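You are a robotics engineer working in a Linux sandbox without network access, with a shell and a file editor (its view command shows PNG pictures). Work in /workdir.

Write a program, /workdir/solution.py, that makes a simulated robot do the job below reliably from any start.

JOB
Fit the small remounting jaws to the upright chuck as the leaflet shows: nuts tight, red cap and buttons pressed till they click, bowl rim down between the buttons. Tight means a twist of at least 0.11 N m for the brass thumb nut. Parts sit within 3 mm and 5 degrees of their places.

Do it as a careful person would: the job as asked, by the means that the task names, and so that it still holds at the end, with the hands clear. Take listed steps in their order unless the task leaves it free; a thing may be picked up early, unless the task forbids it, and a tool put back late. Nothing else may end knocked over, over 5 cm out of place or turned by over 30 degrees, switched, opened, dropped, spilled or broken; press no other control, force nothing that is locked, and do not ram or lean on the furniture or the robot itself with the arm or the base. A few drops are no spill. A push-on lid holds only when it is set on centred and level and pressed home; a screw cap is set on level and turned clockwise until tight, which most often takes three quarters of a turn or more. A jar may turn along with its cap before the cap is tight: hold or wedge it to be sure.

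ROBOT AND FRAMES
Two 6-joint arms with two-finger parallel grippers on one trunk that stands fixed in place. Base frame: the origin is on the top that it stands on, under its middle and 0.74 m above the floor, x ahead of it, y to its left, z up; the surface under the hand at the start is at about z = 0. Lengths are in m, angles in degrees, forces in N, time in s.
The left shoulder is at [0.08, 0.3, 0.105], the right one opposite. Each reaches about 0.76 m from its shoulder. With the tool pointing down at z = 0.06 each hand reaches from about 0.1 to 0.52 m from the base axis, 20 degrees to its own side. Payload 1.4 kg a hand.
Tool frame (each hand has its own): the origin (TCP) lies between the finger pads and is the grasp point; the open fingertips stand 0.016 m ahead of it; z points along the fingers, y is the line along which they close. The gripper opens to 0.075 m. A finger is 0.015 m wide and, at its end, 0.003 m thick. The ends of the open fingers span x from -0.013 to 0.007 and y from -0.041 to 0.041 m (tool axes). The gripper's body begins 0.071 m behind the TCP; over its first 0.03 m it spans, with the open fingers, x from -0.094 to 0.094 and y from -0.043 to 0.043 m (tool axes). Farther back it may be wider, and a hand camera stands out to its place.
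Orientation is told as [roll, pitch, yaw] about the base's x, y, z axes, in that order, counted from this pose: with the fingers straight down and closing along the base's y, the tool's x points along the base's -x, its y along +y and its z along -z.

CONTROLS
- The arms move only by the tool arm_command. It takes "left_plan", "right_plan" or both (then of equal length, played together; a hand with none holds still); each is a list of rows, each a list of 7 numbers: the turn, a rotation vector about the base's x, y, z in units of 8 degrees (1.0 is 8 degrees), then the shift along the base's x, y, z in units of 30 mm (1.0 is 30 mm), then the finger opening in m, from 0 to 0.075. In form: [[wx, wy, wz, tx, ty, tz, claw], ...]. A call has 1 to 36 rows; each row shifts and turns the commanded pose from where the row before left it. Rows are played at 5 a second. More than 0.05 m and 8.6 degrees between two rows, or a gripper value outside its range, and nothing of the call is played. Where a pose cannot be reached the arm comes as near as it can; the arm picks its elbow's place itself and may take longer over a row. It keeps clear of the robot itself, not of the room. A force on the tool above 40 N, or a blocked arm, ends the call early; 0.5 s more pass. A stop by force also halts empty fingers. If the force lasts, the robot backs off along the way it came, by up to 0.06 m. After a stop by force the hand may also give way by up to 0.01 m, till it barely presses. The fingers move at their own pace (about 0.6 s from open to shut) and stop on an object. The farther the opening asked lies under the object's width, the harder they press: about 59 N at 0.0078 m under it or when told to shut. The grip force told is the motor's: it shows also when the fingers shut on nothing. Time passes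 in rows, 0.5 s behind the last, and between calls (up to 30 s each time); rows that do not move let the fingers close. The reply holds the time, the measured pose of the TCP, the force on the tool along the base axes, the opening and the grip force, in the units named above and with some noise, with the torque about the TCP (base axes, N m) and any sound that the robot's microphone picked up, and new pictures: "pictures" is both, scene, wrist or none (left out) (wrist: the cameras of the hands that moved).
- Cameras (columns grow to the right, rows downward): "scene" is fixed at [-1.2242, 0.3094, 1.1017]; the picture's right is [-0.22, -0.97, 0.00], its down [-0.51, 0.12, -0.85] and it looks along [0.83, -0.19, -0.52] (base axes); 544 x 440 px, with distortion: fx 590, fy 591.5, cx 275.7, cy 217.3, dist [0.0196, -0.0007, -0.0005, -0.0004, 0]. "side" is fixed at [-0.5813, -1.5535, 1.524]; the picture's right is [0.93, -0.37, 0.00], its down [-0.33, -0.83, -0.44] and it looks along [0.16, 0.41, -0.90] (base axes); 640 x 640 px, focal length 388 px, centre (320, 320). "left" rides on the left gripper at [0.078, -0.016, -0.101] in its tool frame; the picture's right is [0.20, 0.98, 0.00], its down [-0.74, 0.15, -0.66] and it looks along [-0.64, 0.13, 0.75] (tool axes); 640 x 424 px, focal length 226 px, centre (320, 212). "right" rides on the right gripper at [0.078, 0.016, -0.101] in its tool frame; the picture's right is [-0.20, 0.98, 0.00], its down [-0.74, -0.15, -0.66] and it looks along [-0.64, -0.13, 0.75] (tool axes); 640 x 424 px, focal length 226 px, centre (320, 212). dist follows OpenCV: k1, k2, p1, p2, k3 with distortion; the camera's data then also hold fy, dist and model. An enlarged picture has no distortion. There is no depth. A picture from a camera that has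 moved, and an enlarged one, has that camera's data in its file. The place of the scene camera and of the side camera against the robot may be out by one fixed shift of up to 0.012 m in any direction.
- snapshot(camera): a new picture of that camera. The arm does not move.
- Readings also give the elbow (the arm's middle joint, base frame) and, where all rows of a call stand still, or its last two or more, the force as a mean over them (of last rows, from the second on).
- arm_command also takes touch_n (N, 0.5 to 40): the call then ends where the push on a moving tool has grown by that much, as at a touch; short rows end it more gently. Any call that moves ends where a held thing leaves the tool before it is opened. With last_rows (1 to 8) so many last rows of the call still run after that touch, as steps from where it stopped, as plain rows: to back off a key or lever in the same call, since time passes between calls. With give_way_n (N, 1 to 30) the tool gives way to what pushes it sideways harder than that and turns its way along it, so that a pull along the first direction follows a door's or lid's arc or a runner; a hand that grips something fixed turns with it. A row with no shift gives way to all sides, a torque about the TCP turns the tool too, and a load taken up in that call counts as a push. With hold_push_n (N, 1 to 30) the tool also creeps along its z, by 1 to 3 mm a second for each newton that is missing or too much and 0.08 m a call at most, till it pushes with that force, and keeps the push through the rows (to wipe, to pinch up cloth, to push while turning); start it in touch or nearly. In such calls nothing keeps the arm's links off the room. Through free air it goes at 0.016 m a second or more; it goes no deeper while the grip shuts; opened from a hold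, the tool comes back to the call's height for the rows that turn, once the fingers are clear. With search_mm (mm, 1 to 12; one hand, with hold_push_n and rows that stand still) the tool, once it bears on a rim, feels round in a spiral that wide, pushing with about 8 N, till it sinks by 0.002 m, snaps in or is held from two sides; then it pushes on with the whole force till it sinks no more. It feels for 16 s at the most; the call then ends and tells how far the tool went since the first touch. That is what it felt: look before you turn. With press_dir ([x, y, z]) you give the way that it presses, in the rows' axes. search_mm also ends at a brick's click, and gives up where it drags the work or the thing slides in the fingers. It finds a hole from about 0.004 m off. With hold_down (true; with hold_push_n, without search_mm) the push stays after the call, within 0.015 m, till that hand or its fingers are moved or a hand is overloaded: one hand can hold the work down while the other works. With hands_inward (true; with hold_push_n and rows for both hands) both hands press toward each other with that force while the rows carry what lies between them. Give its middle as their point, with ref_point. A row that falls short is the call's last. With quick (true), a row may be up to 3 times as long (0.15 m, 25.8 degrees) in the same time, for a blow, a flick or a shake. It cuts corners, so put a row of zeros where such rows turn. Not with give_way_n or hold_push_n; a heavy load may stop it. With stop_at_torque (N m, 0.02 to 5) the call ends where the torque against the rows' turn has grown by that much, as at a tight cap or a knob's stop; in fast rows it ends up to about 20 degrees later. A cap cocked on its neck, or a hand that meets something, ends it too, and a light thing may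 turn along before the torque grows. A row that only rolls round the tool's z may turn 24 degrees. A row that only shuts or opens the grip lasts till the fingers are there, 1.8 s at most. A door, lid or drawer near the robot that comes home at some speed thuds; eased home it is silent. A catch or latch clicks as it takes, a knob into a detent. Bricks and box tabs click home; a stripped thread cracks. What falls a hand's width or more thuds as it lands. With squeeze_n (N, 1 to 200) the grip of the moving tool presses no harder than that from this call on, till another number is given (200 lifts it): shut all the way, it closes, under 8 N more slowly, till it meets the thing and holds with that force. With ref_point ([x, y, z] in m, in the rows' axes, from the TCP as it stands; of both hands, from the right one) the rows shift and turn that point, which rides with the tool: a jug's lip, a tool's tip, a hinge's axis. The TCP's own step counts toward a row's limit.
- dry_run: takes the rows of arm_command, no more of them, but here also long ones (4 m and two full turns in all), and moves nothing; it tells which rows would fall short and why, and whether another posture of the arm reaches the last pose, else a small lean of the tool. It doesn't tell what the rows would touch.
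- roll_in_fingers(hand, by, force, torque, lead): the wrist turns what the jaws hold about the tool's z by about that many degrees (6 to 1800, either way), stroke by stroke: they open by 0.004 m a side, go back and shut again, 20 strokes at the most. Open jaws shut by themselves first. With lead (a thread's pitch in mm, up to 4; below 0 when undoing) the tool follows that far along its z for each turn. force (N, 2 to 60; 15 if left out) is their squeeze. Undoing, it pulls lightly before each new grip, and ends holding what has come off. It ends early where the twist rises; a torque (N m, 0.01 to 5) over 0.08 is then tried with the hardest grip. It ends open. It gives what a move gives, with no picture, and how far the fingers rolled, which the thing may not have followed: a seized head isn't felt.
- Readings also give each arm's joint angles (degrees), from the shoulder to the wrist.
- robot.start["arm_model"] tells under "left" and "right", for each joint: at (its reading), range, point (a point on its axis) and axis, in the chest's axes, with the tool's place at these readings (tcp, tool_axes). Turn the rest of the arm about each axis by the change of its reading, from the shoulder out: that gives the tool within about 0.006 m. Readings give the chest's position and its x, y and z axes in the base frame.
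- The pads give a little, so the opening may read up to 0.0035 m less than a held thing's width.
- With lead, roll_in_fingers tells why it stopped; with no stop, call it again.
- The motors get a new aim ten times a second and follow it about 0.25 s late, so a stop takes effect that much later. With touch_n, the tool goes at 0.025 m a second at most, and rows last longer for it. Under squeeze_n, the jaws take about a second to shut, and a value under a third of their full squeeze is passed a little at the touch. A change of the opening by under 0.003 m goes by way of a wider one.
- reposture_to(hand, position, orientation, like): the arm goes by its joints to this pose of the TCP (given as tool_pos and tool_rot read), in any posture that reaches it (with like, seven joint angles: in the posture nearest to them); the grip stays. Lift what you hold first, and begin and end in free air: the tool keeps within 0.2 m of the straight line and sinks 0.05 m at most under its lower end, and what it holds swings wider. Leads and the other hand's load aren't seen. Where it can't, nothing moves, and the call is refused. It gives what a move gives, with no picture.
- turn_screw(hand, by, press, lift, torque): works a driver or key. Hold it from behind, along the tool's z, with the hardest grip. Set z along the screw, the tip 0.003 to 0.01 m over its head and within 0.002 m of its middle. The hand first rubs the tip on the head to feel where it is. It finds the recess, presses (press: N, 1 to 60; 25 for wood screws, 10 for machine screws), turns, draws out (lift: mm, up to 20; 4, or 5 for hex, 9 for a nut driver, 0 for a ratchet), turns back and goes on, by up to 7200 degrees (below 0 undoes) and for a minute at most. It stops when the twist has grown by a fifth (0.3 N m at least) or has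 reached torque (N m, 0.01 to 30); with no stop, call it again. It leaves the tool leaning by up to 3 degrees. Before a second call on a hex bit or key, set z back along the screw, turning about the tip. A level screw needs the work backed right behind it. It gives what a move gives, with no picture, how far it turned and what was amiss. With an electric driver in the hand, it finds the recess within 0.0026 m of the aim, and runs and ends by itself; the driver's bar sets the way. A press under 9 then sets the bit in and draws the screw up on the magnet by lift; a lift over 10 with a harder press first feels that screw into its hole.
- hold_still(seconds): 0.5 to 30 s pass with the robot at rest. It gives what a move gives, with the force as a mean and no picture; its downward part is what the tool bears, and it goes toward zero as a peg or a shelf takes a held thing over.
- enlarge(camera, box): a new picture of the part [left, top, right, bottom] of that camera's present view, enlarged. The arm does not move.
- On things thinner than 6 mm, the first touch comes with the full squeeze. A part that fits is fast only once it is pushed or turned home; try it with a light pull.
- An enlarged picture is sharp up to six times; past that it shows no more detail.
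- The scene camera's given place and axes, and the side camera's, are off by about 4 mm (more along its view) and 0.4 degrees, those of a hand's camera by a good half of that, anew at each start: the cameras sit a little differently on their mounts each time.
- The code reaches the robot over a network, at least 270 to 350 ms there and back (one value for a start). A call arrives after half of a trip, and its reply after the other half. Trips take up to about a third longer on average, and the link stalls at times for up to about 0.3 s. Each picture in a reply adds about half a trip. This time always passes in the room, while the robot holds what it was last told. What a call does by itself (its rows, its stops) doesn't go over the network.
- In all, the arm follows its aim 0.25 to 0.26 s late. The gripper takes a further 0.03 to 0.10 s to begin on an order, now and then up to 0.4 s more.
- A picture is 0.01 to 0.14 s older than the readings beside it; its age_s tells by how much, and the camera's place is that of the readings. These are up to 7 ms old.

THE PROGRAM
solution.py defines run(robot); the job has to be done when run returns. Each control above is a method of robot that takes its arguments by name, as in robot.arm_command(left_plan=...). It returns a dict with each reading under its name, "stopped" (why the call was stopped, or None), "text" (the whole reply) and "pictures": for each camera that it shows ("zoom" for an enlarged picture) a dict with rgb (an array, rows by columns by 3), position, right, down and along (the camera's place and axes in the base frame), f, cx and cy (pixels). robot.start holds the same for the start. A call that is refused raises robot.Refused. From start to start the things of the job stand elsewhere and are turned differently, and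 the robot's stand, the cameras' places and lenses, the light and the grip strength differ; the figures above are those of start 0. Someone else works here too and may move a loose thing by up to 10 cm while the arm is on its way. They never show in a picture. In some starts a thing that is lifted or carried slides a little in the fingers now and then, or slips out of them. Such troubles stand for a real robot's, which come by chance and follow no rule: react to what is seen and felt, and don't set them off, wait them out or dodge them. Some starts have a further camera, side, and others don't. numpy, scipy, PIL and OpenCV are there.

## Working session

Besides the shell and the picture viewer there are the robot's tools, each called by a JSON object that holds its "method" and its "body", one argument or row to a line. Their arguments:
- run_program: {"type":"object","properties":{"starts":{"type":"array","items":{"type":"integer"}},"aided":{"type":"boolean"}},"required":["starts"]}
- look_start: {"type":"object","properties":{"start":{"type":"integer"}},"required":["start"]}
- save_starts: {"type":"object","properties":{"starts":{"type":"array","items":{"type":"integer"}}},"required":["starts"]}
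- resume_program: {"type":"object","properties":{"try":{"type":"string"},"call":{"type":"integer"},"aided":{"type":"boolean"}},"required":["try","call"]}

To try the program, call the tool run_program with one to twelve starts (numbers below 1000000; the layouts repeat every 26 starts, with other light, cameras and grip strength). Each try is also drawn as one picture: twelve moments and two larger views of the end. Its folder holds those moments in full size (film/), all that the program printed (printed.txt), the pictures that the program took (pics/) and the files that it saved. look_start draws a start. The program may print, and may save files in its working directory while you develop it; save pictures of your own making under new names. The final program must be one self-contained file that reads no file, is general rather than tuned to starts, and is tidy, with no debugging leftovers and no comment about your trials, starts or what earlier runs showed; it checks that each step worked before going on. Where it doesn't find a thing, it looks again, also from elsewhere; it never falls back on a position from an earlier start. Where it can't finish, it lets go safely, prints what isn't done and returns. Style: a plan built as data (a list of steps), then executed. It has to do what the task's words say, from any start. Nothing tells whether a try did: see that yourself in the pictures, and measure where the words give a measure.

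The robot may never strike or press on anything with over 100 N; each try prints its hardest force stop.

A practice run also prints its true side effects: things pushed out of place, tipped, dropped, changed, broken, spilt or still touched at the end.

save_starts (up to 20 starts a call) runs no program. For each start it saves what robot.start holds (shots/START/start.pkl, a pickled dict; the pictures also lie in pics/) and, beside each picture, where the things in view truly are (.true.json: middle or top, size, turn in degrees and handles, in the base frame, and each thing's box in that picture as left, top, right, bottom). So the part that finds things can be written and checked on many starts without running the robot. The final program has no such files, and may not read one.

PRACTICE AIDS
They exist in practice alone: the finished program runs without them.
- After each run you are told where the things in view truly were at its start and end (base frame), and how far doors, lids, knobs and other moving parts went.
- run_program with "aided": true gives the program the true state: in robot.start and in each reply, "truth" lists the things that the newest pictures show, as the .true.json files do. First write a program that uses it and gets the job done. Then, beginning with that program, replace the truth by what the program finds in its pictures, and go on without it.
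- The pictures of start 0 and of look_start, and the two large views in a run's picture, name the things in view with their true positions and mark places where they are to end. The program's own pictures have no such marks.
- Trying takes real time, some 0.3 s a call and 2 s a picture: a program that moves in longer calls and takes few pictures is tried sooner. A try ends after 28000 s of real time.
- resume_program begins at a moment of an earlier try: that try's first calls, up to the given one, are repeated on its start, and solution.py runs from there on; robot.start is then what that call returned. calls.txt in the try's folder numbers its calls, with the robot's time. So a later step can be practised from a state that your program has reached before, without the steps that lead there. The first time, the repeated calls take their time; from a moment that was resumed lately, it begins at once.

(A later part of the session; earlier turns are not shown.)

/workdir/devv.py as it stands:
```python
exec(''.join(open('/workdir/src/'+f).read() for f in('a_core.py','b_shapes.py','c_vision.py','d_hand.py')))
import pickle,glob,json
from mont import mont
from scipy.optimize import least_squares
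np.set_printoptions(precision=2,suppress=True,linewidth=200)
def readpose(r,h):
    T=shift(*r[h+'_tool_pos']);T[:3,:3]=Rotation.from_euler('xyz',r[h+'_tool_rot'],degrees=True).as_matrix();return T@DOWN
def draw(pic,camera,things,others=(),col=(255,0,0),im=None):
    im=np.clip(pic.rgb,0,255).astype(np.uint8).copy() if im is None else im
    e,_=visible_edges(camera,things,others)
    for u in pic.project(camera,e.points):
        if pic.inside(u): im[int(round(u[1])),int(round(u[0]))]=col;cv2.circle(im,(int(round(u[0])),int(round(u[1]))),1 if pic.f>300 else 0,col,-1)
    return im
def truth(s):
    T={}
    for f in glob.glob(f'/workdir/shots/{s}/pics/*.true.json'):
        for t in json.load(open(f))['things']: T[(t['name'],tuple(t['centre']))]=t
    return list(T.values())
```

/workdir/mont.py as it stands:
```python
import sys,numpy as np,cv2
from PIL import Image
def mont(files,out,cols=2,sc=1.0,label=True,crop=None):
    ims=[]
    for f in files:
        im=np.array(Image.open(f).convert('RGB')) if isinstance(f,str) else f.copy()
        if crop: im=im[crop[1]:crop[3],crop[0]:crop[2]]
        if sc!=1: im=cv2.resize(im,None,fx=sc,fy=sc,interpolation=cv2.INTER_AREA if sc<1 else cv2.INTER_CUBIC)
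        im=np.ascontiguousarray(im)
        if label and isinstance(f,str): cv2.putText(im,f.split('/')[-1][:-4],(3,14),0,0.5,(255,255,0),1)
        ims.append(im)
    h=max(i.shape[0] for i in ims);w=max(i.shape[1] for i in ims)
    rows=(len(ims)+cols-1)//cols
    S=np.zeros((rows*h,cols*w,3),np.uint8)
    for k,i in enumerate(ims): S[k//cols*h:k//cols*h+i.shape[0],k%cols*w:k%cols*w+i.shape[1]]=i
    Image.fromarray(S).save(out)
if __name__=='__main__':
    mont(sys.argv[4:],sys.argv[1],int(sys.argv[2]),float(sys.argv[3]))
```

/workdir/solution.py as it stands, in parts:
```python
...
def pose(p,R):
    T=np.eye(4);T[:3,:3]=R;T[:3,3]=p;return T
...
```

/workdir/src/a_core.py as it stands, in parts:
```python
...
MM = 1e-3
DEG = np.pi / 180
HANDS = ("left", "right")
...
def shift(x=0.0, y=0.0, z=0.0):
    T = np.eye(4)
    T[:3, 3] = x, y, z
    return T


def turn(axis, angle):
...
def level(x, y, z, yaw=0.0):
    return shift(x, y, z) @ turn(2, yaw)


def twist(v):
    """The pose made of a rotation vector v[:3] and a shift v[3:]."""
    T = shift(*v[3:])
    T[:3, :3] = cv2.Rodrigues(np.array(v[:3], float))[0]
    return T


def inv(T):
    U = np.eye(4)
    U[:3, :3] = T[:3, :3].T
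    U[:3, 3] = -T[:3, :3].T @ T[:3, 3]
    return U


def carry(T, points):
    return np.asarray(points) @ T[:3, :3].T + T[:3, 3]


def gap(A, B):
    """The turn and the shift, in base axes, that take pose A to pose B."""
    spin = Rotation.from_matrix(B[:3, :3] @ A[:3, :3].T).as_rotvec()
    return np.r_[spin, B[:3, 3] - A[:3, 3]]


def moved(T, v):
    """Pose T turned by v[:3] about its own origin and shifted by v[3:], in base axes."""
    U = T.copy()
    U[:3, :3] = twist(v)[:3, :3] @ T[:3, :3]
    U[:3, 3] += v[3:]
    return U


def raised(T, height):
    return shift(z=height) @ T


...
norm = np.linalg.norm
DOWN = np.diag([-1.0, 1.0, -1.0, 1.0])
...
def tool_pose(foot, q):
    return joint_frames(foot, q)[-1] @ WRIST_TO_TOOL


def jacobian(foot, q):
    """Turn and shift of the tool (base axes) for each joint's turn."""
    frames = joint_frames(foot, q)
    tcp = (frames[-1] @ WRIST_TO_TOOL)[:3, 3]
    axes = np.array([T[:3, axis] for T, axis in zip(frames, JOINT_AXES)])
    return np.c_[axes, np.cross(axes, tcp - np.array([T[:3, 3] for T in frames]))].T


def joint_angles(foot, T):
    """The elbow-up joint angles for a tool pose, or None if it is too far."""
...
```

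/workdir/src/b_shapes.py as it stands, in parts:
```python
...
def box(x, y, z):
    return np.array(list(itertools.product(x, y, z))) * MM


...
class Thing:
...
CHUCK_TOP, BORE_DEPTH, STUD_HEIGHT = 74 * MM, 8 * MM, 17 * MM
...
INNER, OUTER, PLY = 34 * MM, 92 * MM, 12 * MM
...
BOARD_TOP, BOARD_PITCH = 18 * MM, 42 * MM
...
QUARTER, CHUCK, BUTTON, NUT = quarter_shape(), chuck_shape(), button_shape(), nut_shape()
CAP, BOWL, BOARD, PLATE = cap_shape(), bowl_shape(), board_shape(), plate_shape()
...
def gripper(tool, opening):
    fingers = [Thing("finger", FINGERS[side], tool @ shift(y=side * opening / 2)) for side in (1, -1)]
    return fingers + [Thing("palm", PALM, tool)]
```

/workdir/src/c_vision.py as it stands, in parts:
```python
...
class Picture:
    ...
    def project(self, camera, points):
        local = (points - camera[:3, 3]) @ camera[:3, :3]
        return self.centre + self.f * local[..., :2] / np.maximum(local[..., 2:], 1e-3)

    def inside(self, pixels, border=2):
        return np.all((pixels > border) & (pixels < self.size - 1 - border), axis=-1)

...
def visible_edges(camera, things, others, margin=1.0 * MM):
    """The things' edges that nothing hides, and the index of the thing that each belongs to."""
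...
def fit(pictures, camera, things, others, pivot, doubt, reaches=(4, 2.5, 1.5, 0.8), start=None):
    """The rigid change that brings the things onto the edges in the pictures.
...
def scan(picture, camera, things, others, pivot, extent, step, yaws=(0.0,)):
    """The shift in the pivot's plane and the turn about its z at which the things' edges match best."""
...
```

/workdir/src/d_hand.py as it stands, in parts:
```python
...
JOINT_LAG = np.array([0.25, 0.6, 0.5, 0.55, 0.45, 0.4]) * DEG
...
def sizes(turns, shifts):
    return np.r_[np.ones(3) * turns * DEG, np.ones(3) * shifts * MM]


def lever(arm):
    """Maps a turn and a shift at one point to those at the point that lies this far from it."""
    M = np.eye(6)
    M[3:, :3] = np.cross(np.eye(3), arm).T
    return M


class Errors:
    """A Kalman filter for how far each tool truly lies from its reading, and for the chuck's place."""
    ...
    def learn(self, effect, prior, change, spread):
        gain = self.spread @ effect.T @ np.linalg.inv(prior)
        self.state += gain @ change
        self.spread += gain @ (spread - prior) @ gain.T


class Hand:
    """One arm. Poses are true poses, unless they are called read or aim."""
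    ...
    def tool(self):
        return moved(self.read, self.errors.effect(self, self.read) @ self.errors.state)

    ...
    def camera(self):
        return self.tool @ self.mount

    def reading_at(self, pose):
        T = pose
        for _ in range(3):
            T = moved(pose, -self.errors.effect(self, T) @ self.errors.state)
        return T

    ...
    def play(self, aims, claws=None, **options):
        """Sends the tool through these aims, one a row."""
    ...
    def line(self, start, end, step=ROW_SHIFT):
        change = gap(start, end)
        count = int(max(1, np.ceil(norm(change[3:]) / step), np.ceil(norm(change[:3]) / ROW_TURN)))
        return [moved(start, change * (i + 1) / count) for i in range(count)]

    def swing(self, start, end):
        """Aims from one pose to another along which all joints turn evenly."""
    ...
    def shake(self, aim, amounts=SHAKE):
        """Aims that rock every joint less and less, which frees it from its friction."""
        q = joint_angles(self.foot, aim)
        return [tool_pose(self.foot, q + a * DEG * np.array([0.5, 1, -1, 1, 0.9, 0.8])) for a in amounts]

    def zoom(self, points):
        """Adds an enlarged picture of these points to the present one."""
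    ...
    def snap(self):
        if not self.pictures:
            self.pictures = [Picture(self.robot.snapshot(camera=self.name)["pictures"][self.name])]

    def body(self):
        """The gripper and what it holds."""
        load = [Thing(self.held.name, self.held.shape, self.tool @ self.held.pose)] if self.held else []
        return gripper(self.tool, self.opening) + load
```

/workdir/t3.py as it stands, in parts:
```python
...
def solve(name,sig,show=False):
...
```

```bash
cd /workdir; cat > src/e_world.py <<'E'
# ---------------------------------------------------------------- what stands where

class Group:
    """Parts that stand together: the chuck or the board with what is on it, or one loose part."""

    def __init__(self, name, pose, parts, middle=(0, 0, 0)):
        self.name, self.pose, self.parts, self.middle = name, pose, parts, np.array(middle, float)

    def things(self):
        return [Thing(p.name, p.shape, self.pose @ p.pose) for p in self.parts]

    @property
    def centre(self):
        return carry(self.pose, self.middle)

    def move(self, change):
        pivot = shift(*self.centre)
        self.pose = pivot @ twist(change) @ inv(pivot) @ self.pose


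def single(name, shape, pose, middle=(0, 0, 0)):
    return Group(name, pose, [Thing(name, shape, np.eye(4))], middle)


PLANAR = np.array([0, 0, 1, 1, 1, 0])
SIGHT = sizes(0.12, 0.12)


class World:
    def __init__(self, robot):
        self.robot = robot
        self.errors = Errors()
        self.hands = {name: Hand(robot, name, self.errors) for name in HANDS}
        self.groups = []
        self.chuck = None

    def around(self, hand, group):
        """Everything else that may hide the group from this hand's camera."""
        near = [g for g in self.groups if g is not group and norm(g.centre - hand.tool[:3, 3]) < 0.3]
        return hand.body() + [t for g in near for t in g.things()]

    def set_camera(self, hand):
        """Finds where the camera sits on the gripper from how the fingers show."""
        hand.snap()
        hand.zoom(carry(hand.tool, box((-40, 10), (-50, 50), (-30, 15))))
        fingers = gripper(np.eye(4), hand.claw)[:2]
        found = fit(hand.pictures, hand.mount, fingers, [], shift(*hand.mount[:3, 3]), np.diag(sizes(0.05, 2.5) ** 2),
                    (7, 5, 4, 2.5, 1.5, 0.8, 0.6))
        if found.quality > 0.5:
            hand.mount = moved(hand.mount, -found.change)
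        return found

    def look(self, hand, group, stray=0.0, yaw=0.0, zoom=True, least=0.5):
        """Fits the group in the hand's picture. It may have strayed or turned by about that much."""
        hand.snap()
        things, others, pivot = group.things(), self.around(hand, group), shift(*group.centre)
        if zoom and len(hand.pictures) == 1:
            points = visible_edges(hand.camera, things, others)[0].points
            if len(points):
                hand.zoom(points)
        effect = -lever(group.centre - hand.tool[:3, 3]) @ self.errors.effect(hand, hand.read)
        if group is self.chuck:
            effect[:, -6:] = np.eye(6)
        own = np.diag(np.array([0, 0, yaw, stray, stray, 0]) ** 2)
        prior = effect @ self.errors.spread @ effect.T + own + np.diag(SIGHT ** 2)
        doubt = np.sqrt(np.diag(prior))
        start, reaches = None, (2.5, 1.5, 0.8, 0.6)
        if doubt[3:5].max() > 1.5 * MM:
            count = min(int(doubt[2] / DEG), 15)
            yaws = np.arange(-count, count + 1) * 2.5 * DEG
            _, start = scan(hand.pictures[0], hand.camera, things, others, pivot,
                            min(3 * doubt[3:5].max() + 2 * MM, 40 * MM), 2 * MM, yaws)
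            reaches = (4, 4, 3) + reaches
        found = fit(hand.pictures, hand.camera, things, others, pivot, prior, reaches, start)
        if found.quality < least or found.count < 25:
            return found._replace(quality=0.0)
        self.errors.learn(effect, prior, found.change, found.spread)
        group.move(own @ np.linalg.solve(prior, found.change))
        if self.chuck:
            self.chuck.move(self.errors.state[-6:] * [0, 0, 1, 1, 1, 1])
            self.errors.state[-6:] = 0
        return found

    def check_hold(self, hand, doubt):
        """Fits the held part in the hand's picture. Its doubt is told in tool axes."""
        hand.snap()
        held = hand.held
        found = fit(hand.pictures, hand.mount, [held], gripper(np.eye(4), hand.opening), np.eye(4), np.diag(doubt ** 2),
                    (3, 2.5, 1.5, 0.8, 0.6))
        if found.quality > 0.5:
            held.pose = twist(found.change) @ held.pose
        return found


E
cat > src/x2.py <<'E'
# ---- experiment helpers
import pickle
np.set_printoptions(precision=2,suppress=True,linewidth=200)
U=np.r_[[DEG]*3,[MM]*3]
def qpose(c,yaw): return level(c[0],c[1],0,(yaw+90)*DEG)@shift(-.058)
def world3(robot):
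    w=World(robot)
    w.chuck=single('chuck',CHUCK,level(.298,-.111,CHUCK_TOP,0))
    w.qs=[single('quarter',QUARTER,qpose(c,y),(.063,0,PLY)) for c,y in(((.394,-.261),-69),((.213,-.364),2),((.17,-.036),151),((.439,.074),-90))]
    parts=[Thing('board',BOARD,np.eye(4)),Thing('cap',CAP,shift(.084,0,BOARD_TOP))]
    for x in(.042,0,-.042,-.084):
        parts+=[Thing('button',BUTTON,shift(x,y,BOARD_TOP)) for y in(0,.042)]
        if x>-.08: parts.append(Thing('nut',NUT,shift(x,-.042,BOARD_TOP)))
    w.board=Group('board',level(.304,.167,0,-81*DEG),parts,(0,0,BOARD_TOP))
    w.groups=[w.chuck,w.board]+w.qs
    return w
def tool_at(p,yaw,tilt=0): return level(*p,yaw)@turn(1,-tilt)@DOWN
def goto(h,T,settle=False,straight=False,**k):
    a=h.reading_at(T);aims=h.line(h.aim,a) if straight else h.swing(h.aim,a)
    r=h.play(aims+(h.shake(a) if settle else [a]),**k)
    if r['stopped'] or 'out of reach' in r['text']: print('!!',r['stopped'],r['text'][:200])
    return r
def say(tag,h,F=None):
    print(tag,'t',h.reply['t'],'lag',gap(h.aim,h.read)/U,'F',h.force,'op',h.opening,*(('q %.2f'%F.quality,F.count,F.change/U) if F else ()))
def extra(r):
    return [l for l in r['text'].split('\n') if not any(l.startswith(k) for k in('t:','left','right','chest','head'))]
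SH=[0]
def shot(w,h,groups,tag):
    from PIL import Image
    p=h.pictures[-1];im=np.clip(p.rgb,0,255).astype(np.uint8).copy()
    th=[t for g in groups for t in g.things()]+h.body()[3:]
    e,_=visible_edges(h.camera,th,h.body()[:3])
    for u in p.project(h.camera,e.points):
        if p.inside(u): cv2.circle(im,(int(round(u[0])),int(round(u[1]))),1 if p.f>300 else 0,(255,0,0),-1)
    SH[0]+=1;Image.fromarray(im).save('m%02d_%s.png'%(SH[0],tag))
E
cat > build.sh <<'E'
#!/bin/bash
# usage: build.sh extra files...
cd /workdir; cat src/[a-e]_*.py "$@" > solution.py; python3 -m py_compile solution.py
E
chmod +x build.sh
cat > src/x3.py <<'E'
def run(robot):
    w=world3(robot);h=w.hands['right']
    for g in w.hands.values():
        F=w.set_camera(g);print(g.name,F.quality,F.change/U)
    goto(h,tool_at([.31,-.2,.14],35*DEG),pictures='wrist')
    say('chuck',h,w.look(h,w.chuck));
    q=w.qs[0];say('q',h,w.look(h,q,.003,1*DEG,least=.8))
    def grasp(): return q.pose@shift(.063,0,.0165)@turn(2,-90*DEG)@DOWN@shift(.003)
    goto(h,raised(grasp(),.12));goto(h,raised(grasp(),.03),settle=True,straight=True,pictures='wrist')
    say('q',h,w.look(h,q,.003,1*DEG,least=.8));print(gap(raised(grasp(),.03),h.tool)/U)
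    # backlash
    q0=joint_angles(h.foot,h.aim);prev=None
    for j in range(6):
        for s in(1,-1):
            d=np.eye(6)[j]*s*DEG
            h.play([tool_pose(h.foot,q0+d*2)]*2+[tool_pose(h.foot,q0-d*JOINT_LAG[j]/DEG)]*2,pictures='wrist')
            h.zoom(carry(q.pose,box((30,92),(-65,65),(12,))))
            F=fit(h.pictures,h.read@h.mount,q.things(),gripper(h.read,h.opening),shift(*h.read[:3,3]),np.diag(sizes(5,10)**2),(5,4,4,2.5,1.5,.8,.6))
            if prev is not None: print(j,s,(h.q-q0)/DEG,'%.2f'%F.quality,(F.change-prev)/U,np.linalg.solve(jacobian(h.foot,q0),prev-F.change)/DEG)
            prev=F.change
    goto(h,raised(grasp(),.03),settle=True,straight=True,pictures='wrist')
    say('q',h,w.look(h,q,.001,.3*DEG,least=.8))
    for z in np.arange(26,-1,-2):
        h.play([h.reading_at(raised(grasp(),z*MM))]);print(z,gap(h.aim,h.read)/U,(h.q-joint_angles(h.foot,h.aim))/DEG)
    say('down',h,w.look(h,q,.001,.3*DEG,least=.8));print(gap(grasp(),h.tool)/U);shot(w,h,[q],'down')
E
./build.sh src/x2.py src/x3.py; sed -i "s/'d_hand.py')/'d_hand.py','e_world.py')/" devv.py
```

```text
(no output)
```

{"method": "run_program", "body": {
  "starts": [3]
}}

```text
start 3: the program ran to its end; ended at 64 s after 49 calls; force stops 0; side effects: none; picture: runs/009_start3/film.png
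truly, at the start (base frame, m): small plywood quarter middle [0.213, -0.364, 0.006], turned 2.0 degrees; small plywood quarter middle [0.17, -0.036, 0.006], turned 151.0 degrees; small plywood quarter middle [0.394, -0.261, 0.006], turned -69.0 degrees; small plywood quarter middle [0.439, 0.074, 0.006], turned -90.0 degrees; rough ash bowl middle [0.551, 0.264, 0.032], turned -109.0 degrees; red dust cap middle [0.317, 0.084, 0.023], turned -81.0 degrees; brass thumb nut middle [0.233, 0.244, 0.025], turned -127.0 degrees; black jaw button middle [0.291, 0.25, 0.021], turned -81.0 degrees; black jaw button middle [0.333, 0.256, 0.021], turned -81.0 degrees; brass thumb nut middle [0.256, 0.202, 0.025], turned -81.0 degrees; black jaw button middle [0.298, 0.208, 0.021], turned -81.0 degrees; black jaw button middle [0.339, 0.215, 0.021], turned -81.0 degrees; brass thumb nut middle [0.262, 0.161, 0.025], turned -81.0 degrees; black jaw button middle [0.304, 0.167, 0.021], turned -81.0 degrees; black jaw button middle [0.345, 0.173, 0.021], turned -81.0 degrees; brass thumb nut middle [0.269, 0.119, 0.025], turned -81.0 degrees
truly, at the end (base frame, m): small plywood quarter middle [0.213, -0.364, 0.006], turned 2.0 degrees; small plywood quarter middle [0.17, -0.036, 0.006], turned 151.0 degrees; small plywood quarter middle [0.394, -0.261, 0.006], turned -69.0 degrees; small plywood quarter middle [0.439, 0.074, 0.006], turned -90.0 degrees; rough ash bowl middle [0.551, 0.264, 0.032], turned -109.0 degrees; red dust cap middle [0.317, 0.084, 0.023], turned -81.0 degrees; brass thumb nut middle [0.233, 0.244, 0.025], turned -127.0 degrees; black jaw button middle [0.291, 0.25, 0.021], turned -81.0 degrees; black jaw button middle [0.333, 0.256, 0.021], turned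 -81.0 degrees; brass thumb nut middle [0.256, 0.202, 0.025], turned -81.0 degrees; black jaw button middle [0.298, 0.208, 0.021], turned -81.0 degrees; black jaw button middle [0.339, 0.215, 0.021], turned -81.0 degrees; brass thumb nut middle [0.262, 0.161, 0.025], turned -81.0 degrees; black jaw button middle [0.304, 0.167, 0.021], turned -81.0 degrees; black jaw button middle [0.345, 0.173, 0.021], turned -81.0 degrees; brass thumb nut middle [0.269, 0.119, 0.025], turned -81.0 degrees
0.08 -0.28  0.13 -0.11 -0.11 -0.05] 0.99 [-0.06  0.02  0.02 -0.14  0.18 -0.77] [-0.06 -0.04 -0.12  0.14  0.06  0.03]
2 1 [-0.22 -0.29  0.24  0.01 -0.08 -0.02] 0.99 [ 0.01  0.15 -0.13 -0.44 -0.87 -0.18] [ 0.15 -0.02 -0.02 -0.1  -0.01 -0.02]
2 -1 [-0.14 -0.17 -0.11  0.14 -0.05  0.  ] 1.00 [-0.01  0.05  0.12  0.12  0.58  0.02] [-0.1  -0.09  0.12 -0.08  0.   -0.02]
3 1 [-0.06 -0.2  -0.1   0.25 -0.09 -0.08] 0.99 [ 0.02 -0.24 -0.02  0.76  0.41  0.13] [-0.06  0.06 -0.04  0.22 -0.01  0.08]
3 -1 [-0.11 -0.18 -0.08 -0.06  0.02 -0.03] 0.99 [ 0.    0.11  0.   -0.7  -0.29  0.12] [ 0.05  0.06 -0.05 -0.12 -0.   -0.05]
4 1 [-0.11 -0.12 -0.19 -0.07  0.16  0.06] 1.00 [-0.17  0.01  0.04  0.66 -0.32 -0.08] [-0.03 -0.15  0.21 -0.07  0.17 -0.02]
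4 -1 [-0.07 -0.15 -0.07 -0.13  0.25  0.02] 0.99 [ 0.17 -0.08 -0.06 -0.22  0.22  0.12] [ 0.05  0.13 -0.17  0.13 -0.17  0.02]
5 1 [-0.02 -0.11 -0.09 -0.09  0.12 -0.02] 0.99 [ 0.09  0.07 -0.02 -0.1   0.19  0.05] [ 0.01 -0.04  0.04 -0.07 -0.09  0.01]
5 -1 [-0.12 -0.12 -0.08 -0.09  0.12  0.08] 0.99 [-0.09  0.   -0.07  0.11 -0.59 -0.08] [ 0.06 -0.01  0.02 -0.01  0.09  0.01]
q t 46.0 lag [ 0.08  0.2  -0.12 -0.58  0.25 -0.78] F [1.5 0.9 0.1] op 0.075 q 1.00 182 [-0.01 -0.09  0.03  0.43 -0.41  0.26]
26 [ 0.08  0.27 -0.15 -1.1   0.95  1.26] [ 0.12 -0.09 -0.16  0.52  0.07 -0.27]
24 [ 0.06  0.05 -0.15 -0.82  0.94  2.45] [ 0.12 -0.3  -0.17  0.52  0.05 -0.28]
22 [ 0.12  0.18 -0.15 -1.44  0.84  2.35] [ 0.08 -0.31 -0.12  0.6   0.11 -0.24]
20 [ 0.1  -0.04 -0.25 -0.96  0.43  3.14] [ 0.02 -0.48 -0.09  0.52  0.09 -0.27]
18 [ 0.08 -0.27 -0.15 -0.08  0.42  4.43] [ 0.03 -0.57 -0.29  0.59  0.07 -0.18]
16 [ 0.06 -0.49 -0.14  0.3   0.81  4.93] [ 0.1  -0.72 -0.21  0.44  0.05 -0.25]
14 [ 0.12 -0.36 -0.25 -0.42  0.2   5.02] [-0.03 -0.78 -0.13  0.55  0.1  -0.22]
12 [ 0.06 -0.49 -0.24 -0.44  0.19  4.91] [-0.   -0.9   0.04  0.37  0.05 -0.25]
10 [ 0.06 -0.49 -0.14  0.04  0.69  5.1 ] [ 0.08 -0.81 -0.13  0.45  0.05 -0.23]
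8 [ 0.06 -0.49 -0.24 -0.88  0.18  5.4 ] [-0.   -1.04  0.11  0.44  0.05 -0.24]
6 [ 0.06 -0.49 -0.14 -0.1   0.47  5.79] [ 0.05 -0.9  -0.17  0.58  0.05 -0.19]
4 [ 0.1  -0.59 -0.24 -0.22  0.36  6.08] [ 0.01 -1.05 -0.04  0.5   0.08 -0.26]
2 [ 0.1  -0.59 -0.14 -0.54  0.45  5.77] [ 0.03 -1.08  0.08  0.41  0.09 -0.17]
0 [ 0.12 -0.36 -0.15 -0.36  0.24  4.77] [-0.02 -0.78 -0.07  0.49  0.11 -0.13]
down t 62.1 lag [ 0.12 -0.36 -0.15 -0.36  0.24  4.77] F [-0.1  0.3  0.7] op 0.075 q 0.98 178 [ 0.04 -0.01  0.04 -0.25 -0.3  -0.59]
[ 0.09 -0.36 -0.18 -0.06  0.56  5.29]
```

```bash
cd /workdir; head -12 runs/009_start3/printed.txt
```

```text
left 0.9032258064516129 [-0.    0.01 -0.   -0.21  3.01 -1.05]
right 0.890625 [-0.02 -0.    0.01 -1.28 -1.47  3.26]
chuck t 3.2 lag [ 0.01  1.22 -0.71 -0.3   0.5  -0.4 ] F [2.2 1.  1.7] op 0.075 q 0.77 148 [ 1.45 -2.09  0.77  0.42  6.75 -0.12]
q t 3.2 lag [ 0.01  1.22 -0.71 -0.3   0.5  -0.4 ] F [2.2 1.  1.7] op 0.075 q 0.81 141 [-0.11 -0.19  0.75 -8.43  0.02  1.18]
q t 12.6 lag [-0.12  0.05  0.06 -1.23  0.63 -0.62] F [ 0.   0.2 -0.1] op 0.075 q 0.99 181 [-0.02 -0.01 -0.12 -1.82 -4.16 -1.92]
[-0.1   0.04  0.18  0.58  4.77  1.3 ]
0 -1 [-0.02 -0.08  0.17 -0.04 -0.12 -0.02] 0.99 [-0.04 -0.    0.33 -0.01  1.93  0.09] [-0.35 -0.05  0.09 -0.04  0.04  0.01]
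1 1 [-0.14  0.62  0.1  -0.01 -0.05 -0.01] 0.99 [ 0.02 -0.03 -0.1   0.17 -0.63  0.46] [ 0.12  0.04  0.06 -0.06 -0.02 -0.01]
1 -1 [-0.08 -0.28  0.13 -0.11 -0.11 -0.05] 0.99 [-0.06  0.02  0.02 -0.14  0.18 -0.77] [-0.06 -0.04 -0.12  0.14  0.06  0.03]
2 1 [-0.22 -0.29  0.24  0.01 -0.08 -0.02] 0.99 [ 0.01  0.15 -0.13 -0.44 -0.87 -0.18] [ 0.15 -0.02 -0.02 -0.1  -0.01 -0.02]
2 -1 [-0.14 -0.17 -0.11  0.14 -0.05  0.  ] 1.00 [-0.01  0.05  0.12  0.12  0.58  0.02] [-0.1  -0.09  0.12 -0.08  0.   -0.02]
3 1 [-0.06 -0.2  -0.1   0.25 -0.09 -0.08] 0.99 [ 0.02 -0.24 -0.02  0.76  0.41  0.13] [-0.06  0.06 -0.04  0.22 -0.01  0.08]
```

View /workdir/runs/009_start3/m01_down.png

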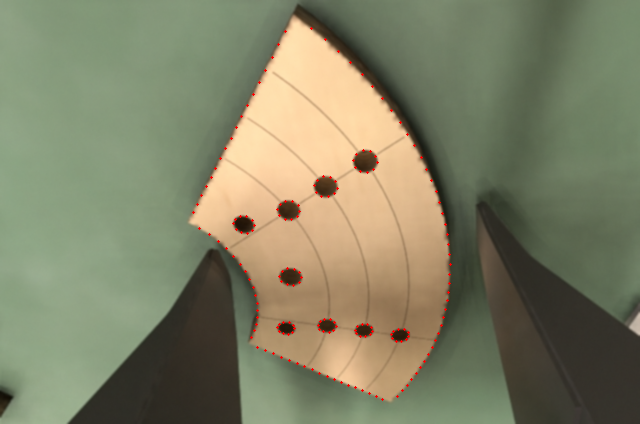

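```bash
cd /workdir; cat >> src/x2.py <<'E'
def reach(h,T,step=.012,**k):
    """straight move with friction feed-forward"""
    goal=h.reading_at(T);q=joint_angles(h.foot,goal);bias=JOINT_LAG*np.clip((q-h.q)/(.15*DEG),-1,1)
    aims=[tool_pose(h.foot,joint_angles(h.foot,A)+bias) for A in h.line(h.read,goal,step)]
    r=h.play(aims+aims[-1:],**k)
    if r['stopped'] or 'out of reach' in r['text']: print('!!',r['stopped'],r['text'][:200])
    return r
def rel(h,seat): return gap(seat,h.tool@h.held.pose)/U
E
cat > src/x3.py <<'E'
def run(robot):
    w=world3(robot);h=w.hands['right']
    w.set_camera(h)
    goto(h,tool_at([.31,-.2,.14],35*DEG),pictures='wrist')
    say('chuck',h,w.look(h,w.chuck));
    for q,side,th in((w.qs[0],-1,180),(w.qs[2],-1,90)):
        def grasp(): return q.pose@shift(.063,0,.0165)@turn(2,side*90*DEG)@DOWN@shift(.003)
        goto(h,raised(grasp(),.13));goto(h,raised(grasp(),.035),settle=True,straight=True,pictures='wrist')
        say('q',h,w.look(h,q,.004,1*DEG,least=.8))
        reach(h,grasp(),pictures='wrist');say('down',h,w.look(h,q,.0005,.2*DEG,least=.8));print(gap(grasp(),h.tool)/U)
        r=h.play([h.aim]*4,[0]*4,pictures='wrist');say('shut',h,w.look(h,q,.002,2*DEG,least=.8));print(extra(r),r['right_finger_force']);shot(w,h,[q],'shut')
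        h.held=Thing('quarter',QUARTER,inv(h.tool)@q.pose);w.groups.remove(q);print(gap(inv(grasp())@q.pose,h.held.pose)/U)
        goto(h,raised(h.tool,.11),straight=True)
        def seat(): return w.chuck.pose@turn(2,th*DEG)
        def over(z): return raised(seat(),z)@inv(h.held.pose)
        goto(h,over(.04));goto(h,over(.026),settle=True,straight=True,pictures='wrist')
        for i in range(3):
            F=w.look(h,w.chuck);say('chuck',h,F);F=w.check_hold(h,sizes(2,2));say('hold',h,F);print('rel',rel(h,seat()));shot(w,h,[w.chuck],'over')
            if i<2: reach(h,over(.021),pictures='wrist')
        down=dict(press_dir=[0,0,-1])
        r=h.play([h.aim]*2,hold_push_n=8,search_mm=3,pictures='wrist',**down);print(extra(r));say('search',h,w.look(h,w.chuck));say('hold',h,w.check_hold(h,sizes(2,2)));print('rel',rel(h,seat()));shot(w,h,[w.chuck],'search')
        r=h.play([h.aim]*2,pictures='wrist');say('still',h);print('rel',rel(h,seat()))
        r=h.play([h.aim]*3,[.066]*3,pictures='wrist');say('open',h,w.look(h,w.chuck));say('hold',h,w.check_hold(h,sizes(3,3)));print('rel',rel(h,seat()));shot(w,h,[w.chuck],'open')
        h.held=None;w.chuck.parts.append(Thing('quarter',QUARTER,turn(2,th*DEG)))
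        h.aim=h.read;goto(h,raised(h.tool,.05),straight=True,pictures='wrist');say('up',h,w.look(h,w.chuck));shot(w,h,[w.chuck],'up');h.claw=.075
E
./build.sh src/x2.py src/x3.py
```

```text
(no output)
```

{"method": "run_program", "body": {
  "starts": [3]
}}

```text
start 3: the program ran to its end; ended at 113 s after 47 calls; force stops 0; side effects: none; picture: runs/010_start3/film.png
truly, at the start (base frame, m): small plywood quarter middle [0.213, -0.364, 0.006], turned 2.0 degrees; small plywood quarter middle [0.17, -0.036, 0.006], turned 151.0 degrees; small plywood quarter middle [0.394, -0.261, 0.006], turned -69.0 degrees; small plywood quarter middle [0.439, 0.074, 0.006], turned -90.0 degrees; rough ash bowl middle [0.551, 0.264, 0.032], turned -109.0 degrees; red dust cap middle [0.317, 0.084, 0.023], turned -81.0 degrees; brass thumb nut middle [0.233, 0.244, 0.025], turned -127.0 degrees; black jaw button middle [0.291, 0.25, 0.021], turned -81.0 degrees; black jaw button middle [0.333, 0.256, 0.021], turned -81.0 degrees; brass thumb nut middle [0.256, 0.202, 0.025], turned -81.0 degrees; black jaw button middle [0.298, 0.208, 0.021], turned -81.0 degrees; black jaw button middle [0.339, 0.215, 0.021], turned -81.0 degrees; brass thumb nut middle [0.262, 0.161, 0.025], turned -81.0 degrees; black jaw button middle [0.304, 0.167, 0.021], turned -81.0 degrees; black jaw button middle [0.345, 0.173, 0.021], turned -81.0 degrees; brass thumb nut middle [0.269, 0.119, 0.025], turned -81.0 degrees
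truly, at the end (base frame, m): small plywood quarter middle [0.213, -0.364, 0.006], turned 2.0 degrees; small plywood quarter middle [0.275, 0.023, 0.006], turned 4.0 degrees; small plywood quarter middle [0.24, -0.11, 0.078], turned 90.0 degrees; small plywood quarter middle [0.439, 0.074, 0.006], turned -90.0 degrees; rough ash bowl middle [0.551, 0.264, 0.032], turned -109.0 degrees; red dust cap middle [0.317, 0.084, 0.023], turned -81.0 degrees; brass thumb nut middle [0.233, 0.244, 0.025], turned -127.0 degrees; black jaw button middle [0.291, 0.25, 0.021], turned -81.0 degrees; black jaw button middle [0.333, 0.256, 0.021], turned -81.0 degrees; brass thumb nut middle [0.256, 0.202, 0.025], turned -81.0 degrees; black jaw button middle [0.298, 0.208, 0.021], turned -81.0 degrees; black jaw button middle [0.339, 0.215, 0.021], turned -81.0 degrees; brass thumb nut middle [0.262, 0.161, 0.025], turned -81.0 degrees; black jaw button middle [0.304, 0.167, 0.021], turned -81.0 degrees; black jaw button middle [0.345, 0.173, 0.021], turned -81.0 degrees; brass thumb nut middle [0.269, 0.119, 0.025], turned -81.0 degrees
 58.9 lag [  0.11   0.6    0.13   0.64   3.24 -10.51] F [ 0.8 -0.6 -1. ] op 0.0659 q 0.64 231 [ 0.03 -0.01 -0.05 -0.05  0.09  0.41]
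q t 66.3 lag [ -1.32   0.69   0.57  -1.79   3.48 -11.61] F [ 0.8  0.1 -0.6] op 0.075 q 0.97 108 [ 0.36  0.04  0.12 -2.13  1.62  2.13]
down t 68.6 lag [-1.14  0.01  0.39 -0.67  4.71  2.21] F [-1.5 -0.4  8.8] op 0.0747 q 0.86 81 [ 0.05 -0.02  0.06 -0.71  0.14 -0.34]
[-1.16 -0.44  0.19 -0.02  3.89  1.38]
shut t 71.2 lag [-0.38 -0.28  0.38  1.03  8.11  1.71] F [-0.35  0.86  8.1 ] op 0.0588 q 0.90 73 [ 0.05  0.    1.97  2.1   5.45 -0.07]
[] 50.6
[ 0.05 -0.85 -1.77 -0.94  1.43  0.65]
chuck t 81.9 lag [ 1.67 -0.08  0.56 -2.65  4.15 -7.39] F [0.3 0.9 2.3] op 0.0588 q 0.54 141 [ 0.28 -0.02 -0.15  0.74  1.7  -1.11]
hold t 81.9 lag [ 1.67 -0.08  0.56 -2.65  4.15 -7.39] F [0.3 0.9 2.3] op 0.0588 q 0.79 132 [-0.17 -1.15 -0.45 -0.07 -0.33  0.55]
rel [ 1.56 -1.21  1.08 -1.9   2.7  17.  ]
chuck t 84.2 lag [ 2.13 -0.94  1.33 -5.07  3.79 -1.29] F [-2.1 -1.6  3. ] op 0.0588 q 0.55 142 [ 0.16  0.08 -0.12 -0.21 -0.11 -0.39]
hold t 84.2 lag [ 2.13 -0.94  1.33 -5.07  3.79 -1.29] F [-2.1 -1.6  3. ] op 0.0588 q 0.81 136 [-0.09  0.01 -0.01  0.02  0.01 -0.04]
rel [ 1.38 -0.76  0.74 -2.1   2.49 16.7 ]
chuck t 86.5 lag [ 2.15 -0.88  1.41 -4.85  3.93 -1.04] F [-1.4 -0.7  2.6] op 0.0588 q 0.55 142 [ 0.08  0.09 -0.04  0.02 -0.06 -0.14]
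hold t 86.5 lag [ 2.15 -0.88  1.41 -4.85  3.93 -1.04] F [-1.4 -0.7  2.6] op 0.0588 q 0.82 137 [-0.01  0.02 -0.02 -0.02 -0.01  0.02]
rel [ 1.37 -0.67  0.77 -1.94  2.55 16.77]
['the right tool went since the first touch: [-0.0003, -0.0001, 0.0005]']
search t 104.9 lag [ 3.35 -0.75  0.1  -5.05  3.73 -0.74] F [ 0.18 -0.39  8.84] op 0.0588 q 0.53 139 [ 0.03  0.01 -0.08 -0.04 -0.03 -0.27]
hold t 104.9 lag [ 3.35 -0.75  0.1  -5.05  3.73 -0.74] F [ 0.18 -0.39  8.84] op 0.0588 q 0.82 137 [-0.36  0.34 -0.1   0.14 -0.01 -0.32]
rel [ 2.93 -0.25 -0.46 -3.8   2.98 15.72]
still t 107.2 lag [ 3.34 -0.85  0.1  -5.05  3.63 -0.74] F [ 1.31  1.19 10.01] op 0.0588
rel [ 2.92 -0.35 -0.46 -3.76  2.87 15.71]
open t 109.5 lag [ 3.35 -0.65  0.19 -6.05  3.63  0.36] F [-0.27 -0.14 -0.19] op 0.0661 q 0.00 118 [-0.06 -0.04  0.11  0.07 -0.04  0.05]
hold t 109.5 lag [ 3.35 -0.65  0.19 -6.05  3.63  0.36] F [-0.27 -0.14 -0.19] op 0.0661 q 0.09 16 [ 0.59  1.65 -1.39  0.27 -0.33 -0.52]
rel [ 2.93 -0.14 -0.37 -4.73  2.89 16.82]
up t 112.0 lag [ -0.68   0.33   0.     1.07  -0.18 -18.36] F [-1.7 -2.3  0.1] op 0.0661 q 0.00 199 [-0.14 -0.01  0.16 -0.63 -0.55  0.37]
```

```bash
cd /workdir; d=$(ls -d runs/* | tail -1); head -32 $d/printed.txt; python3 mont.py v/a.png 3 0.75 $d/m*.png
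```

```text
chuck t 2.5 lag [ 0.04  1.   -0.8  -1.    0.6   0.1 ] F [1.9 1.  1.6] op 0.075 q 0.79 150 [ 1.43 -2.09  0.66  0.65  6.66 -0.16]
q t 11.3 lag [ 0.06  0.02  0.12 -1.13  0.28  0.06] F [-0.2  0.3 -0.1] op 0.075 q 1.00 182 [-0.25 -0.07  0.56 -9.96 -2.71 -0.65]
down t 14.3 lag [ 0.72 -0.29 -0.27  1.2   2.88  6.31] F [-1.1  0.7  3.5] op 0.0749 q 0.97 177 [ 0.02  0.04 -0.03 -0.29 -0.74 -0.37]
[ 0.24  0.21 -0.11 -0.23  0.73  0.97]
shut t 17.0 lag [ 0.66 -0.42  0.03  1.3   2.88  6.21] F [-0.38  0.37  2.09] op 0.0591 q 0.96 159 [-0.05 -0.06  1.02  1.02  0.91 -0.06]
[] 50.9
[-0.03 -0.25 -0.83 -1.23  1.15  0.92]
chuck t 28.0 lag [-0.27  0.16  0.14 -0.57 -0.24 -1.79] F [-0.1  0.  -0.1] op 0.0591 q 0.74 99 [ 0.12  0.11 -0.1  -2.72  2.14  0.08]
hold t 28.0 lag [-0.27  0.16  0.14 -0.57 -0.24 -1.79] F [-0.1  0.  -0.1] op 0.0591 q 0.84 140 [-0.74  0.03 -0.15  0.23 -0.04 -0.41]
rel [-0.41  0.8   0.38  1.84 -2.35 23.59]
chuck t 30.2 lag [-0.52  0.98  0.25  0.72 -0.11 -1.56] F [ 0.8  0.7 -0.1] op 0.0591 q 0.79 115 [ 0.06 -0.09  0.04  0.38  0.46  0.43]
hold t 30.2 lag [-0.52  0.98  0.25  0.72 -0.11 -1.56] F [ 0.8  0.7 -0.1] op 0.0591 q 0.84 140 [ 0.01  0.05  0.   -0.02  0.02  0.02]
rel [-0.33  0.31  0.04  0.18 -0.46 19.32]
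chuck t 32.4 lag [-0.71  0.81  0.25  0.49 -0.87 -2.71] F [0.9 1.2 0.7] op 0.0591 q 0.78 113 [ 0.02 -0.05  0.    0.11  0.14  0.07]
hold t 32.4 lag [-0.71  0.81  0.25  0.49 -0.87 -2.71] F [0.9 1.2 0.7] op 0.0591 q 0.83 138 [-0.06  0.04 -0.02  0.01 -0.02 -0.03]
rel [-0.18  0.29  0.05  0.25  0.01 19.84]
['the right tool went since the first touch: [-0.0002, 0.0001, -0.0003]']
search t 52.5 lag [ -0.03  -1.    -0.43  -0.41   0.43 -24.51] F [-1.19  0.16  8.01] op 0.0588 q 0.69 110 [ 0.15  0.25 -0.07 -0.85  0.28 -1.38]
hold t 52.5 lag [ -0.03  -1.    -0.43  -0.41   0.43 -24.51] F [-1.19  0.16  8.01] op 0.0588 q 0.85 141 [ 0.21  0.26  0.07 -0.12 -0.05  0.2 ]
rel [ 0.1  -1.97 -0.61  0.83  0.26  1.13]
still t 54.8 lag [ -0.13  -0.99  -0.33  -0.31   0.43 -24.41] F [-0.77 -1.23  7.33] op 0.0588
rel [ 0.01 -1.96 -0.51  0.93  0.35  1.24]
open t 56.5 lag [ -0.03  -1.5   -0.36   0.89   0.93 -25.91] F [-0.77 -1.51  5.81] op 0.0659 q 0.67 101 [ 0.05  0.04  0.01 -0.19  0.12 -0.16]
hold t 56.5 lag [ -0.03  -1.5   -0.36   0.89   0.93 -25.91] F [-0.77 -1.51  5.81] op 0.0659 q 0.88 159 [ 1.02 -0.44 -0.5   0.94  1.63 -1.38]
rel [ 0.47 -3.51 -0.02  0.89  0.52  2.77]
up t 58.9 lag [  0.11   0.6    0.13   0.64   3.24 -10.51] F [ 0.8 -0.6 -1. ] op 0.0659 q 0.64 231 [ 0.03 -0.01 -0.05 -0.05  0.09  0.41]
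q t 66.3 lag [ -1.32   0.69   0.57  -1.79   3.48 -11.61] F [ 0.8  0.1 -0.6] op 0.075 q 0.97 108 [ 0.36  0.04  0.12 -2.13  1.62  2.13]
down t 68.6 lag [-1.14  0.01  0.39 -0.67  4.71  2.21] F [-1.5 -0.4  8.8] op 0.0747 q 0.86 81 [ 0.05 -0.02  0.06 -0.71  0.14 -0.34]
[-1.16 -0.44  0.19 -0.02  3.89  1.38]
shut t 71.2 lag [-0.38 -0.28  0.38  1.03  8.11  1.71] F [-0.35  0.86  8.1 ] op 0.0588 q 0.90 73 [ 0.05  0.    1.97  2.1   5.45 -0.07]
[] 50.6
[ 0.05 -0.85 -1.77 -0.94  1.43  0.65]
```

View /workdir/v/a.png

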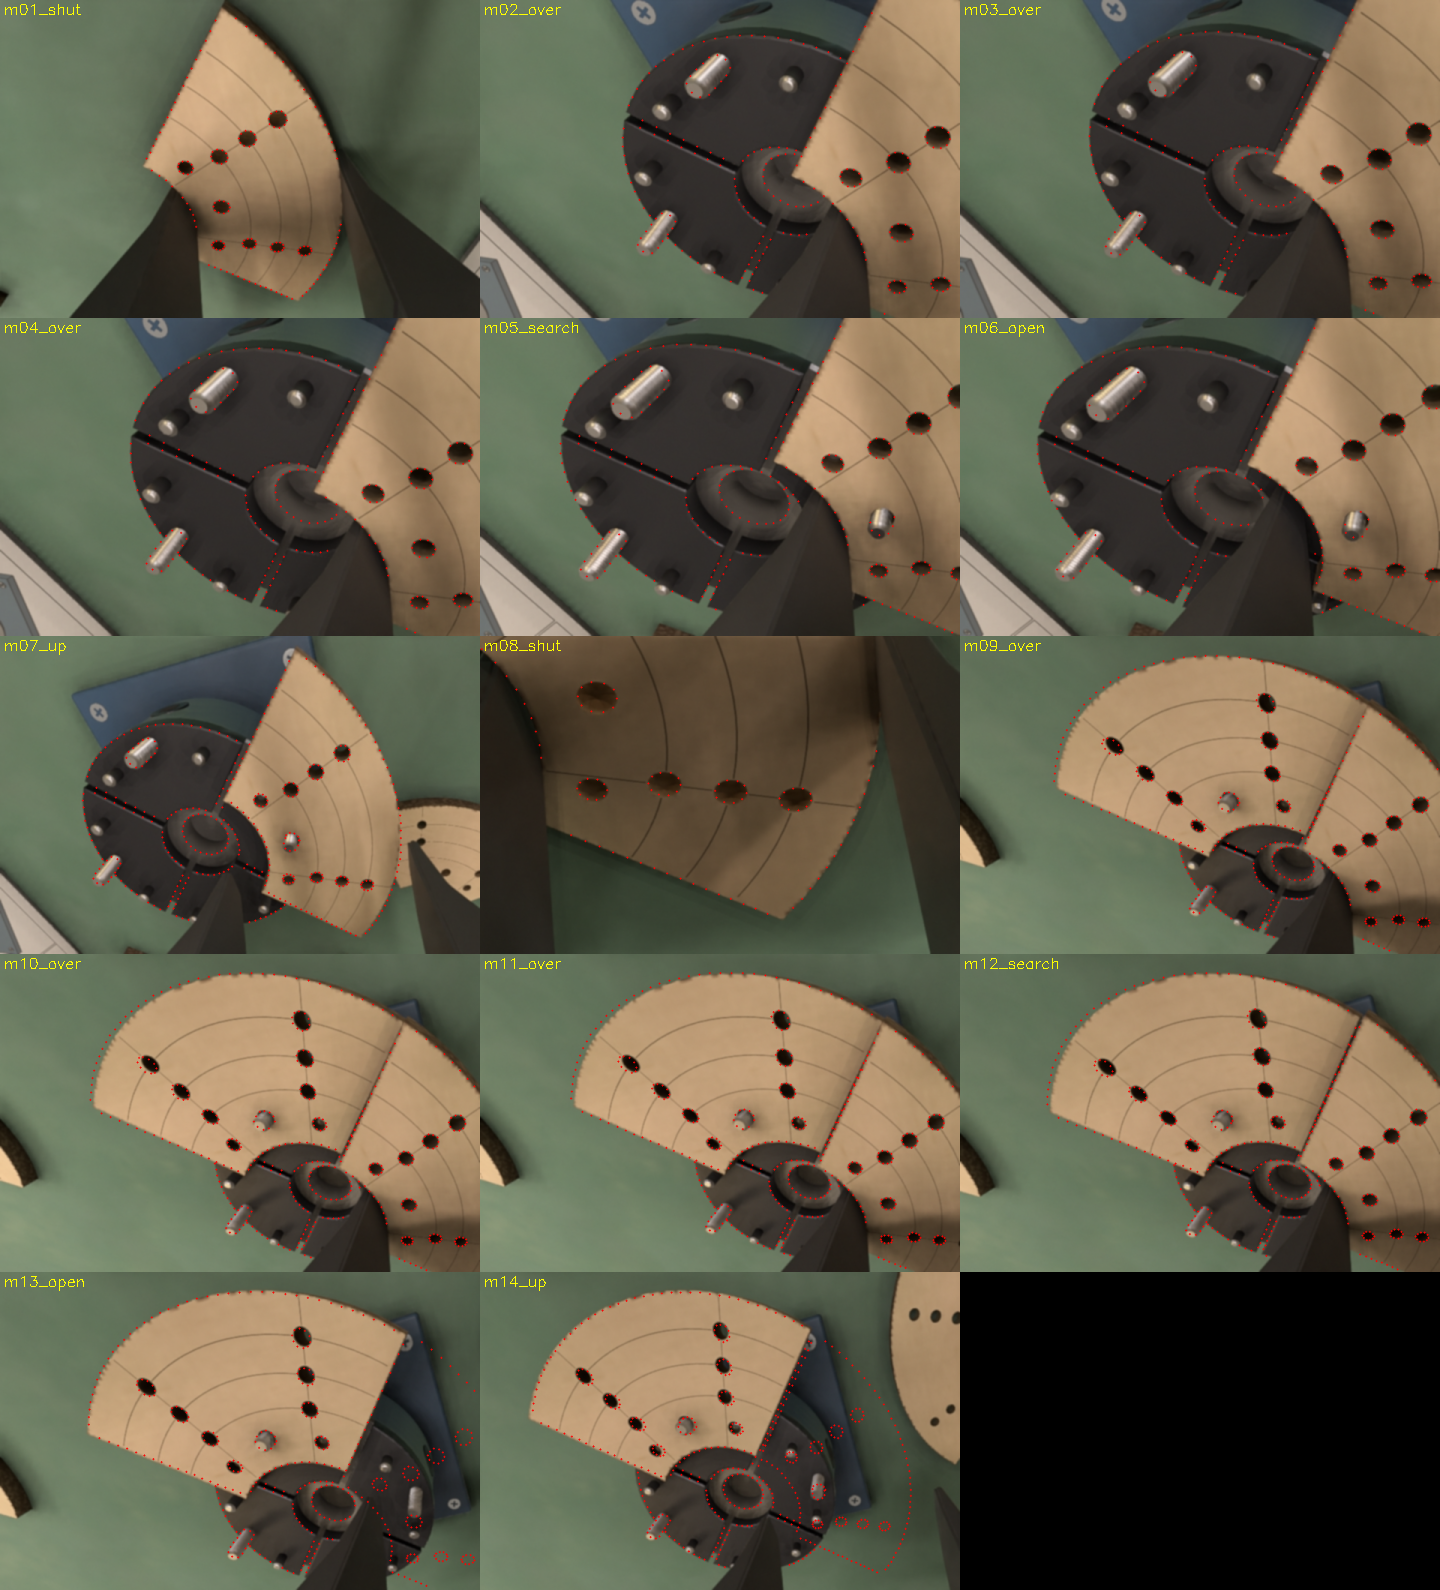

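```bash
cd /workdir
cat > src/x3.py <<'E'
def run(robot):
    w=World(robot);D=[];rng=np.random.default_rng(1)
    for name,p,yaw in (('right',[.25,-.22,.05],0),('left',[.2,.42,.05],60)):
        h=w.hands[name];h.claw=.05
        goto(h,tool_at([p[0],p[1],.14],yaw*DEG));goto(h,tool_at(p,yaw*DEG),settle=True,straight=True)
        def rec():
            r=h.play([h.aim]*4);D.append((name,joint_angles(h.foot,h.aim),h.q,h.force,np.array(r[name+'_moment']),h.foot))
        rec()
        for z in(.015,0,-.01,-.02): goto(h,tool_at([p[0],p[1],z],yaw*DEG),straight=True);rec()
        q0=joint_angles(h.foot,h.aim)
        for i in range(10):
            h.play(h.line(h.aim,tool_pose(h.foot,q0+rng.uniform(-1,1,6)*DEG*[1,1,1,2,3,4])));rec()
        goto(h,tool_at([p[0],p[1],.1],yaw*DEG),straight=True);rec()
    pickle.dump(D,open('log.pkl','wb'))
E
./build.sh src/x2.py src/x3.py; python3 - <<'E'
exec(open('/workdir/devv.py').read())
for s in range(26):
    ok=all(min(np.hypot(t['centre'][0]-x,t['centre'][1]-y) for t in truth(s))>.115 for x,y in((.25,-.22),(.2,.42)))
    if ok: print(s,end=' ')
E
```

```text
1 2 3 8 9 14 15 17 22 24 
```

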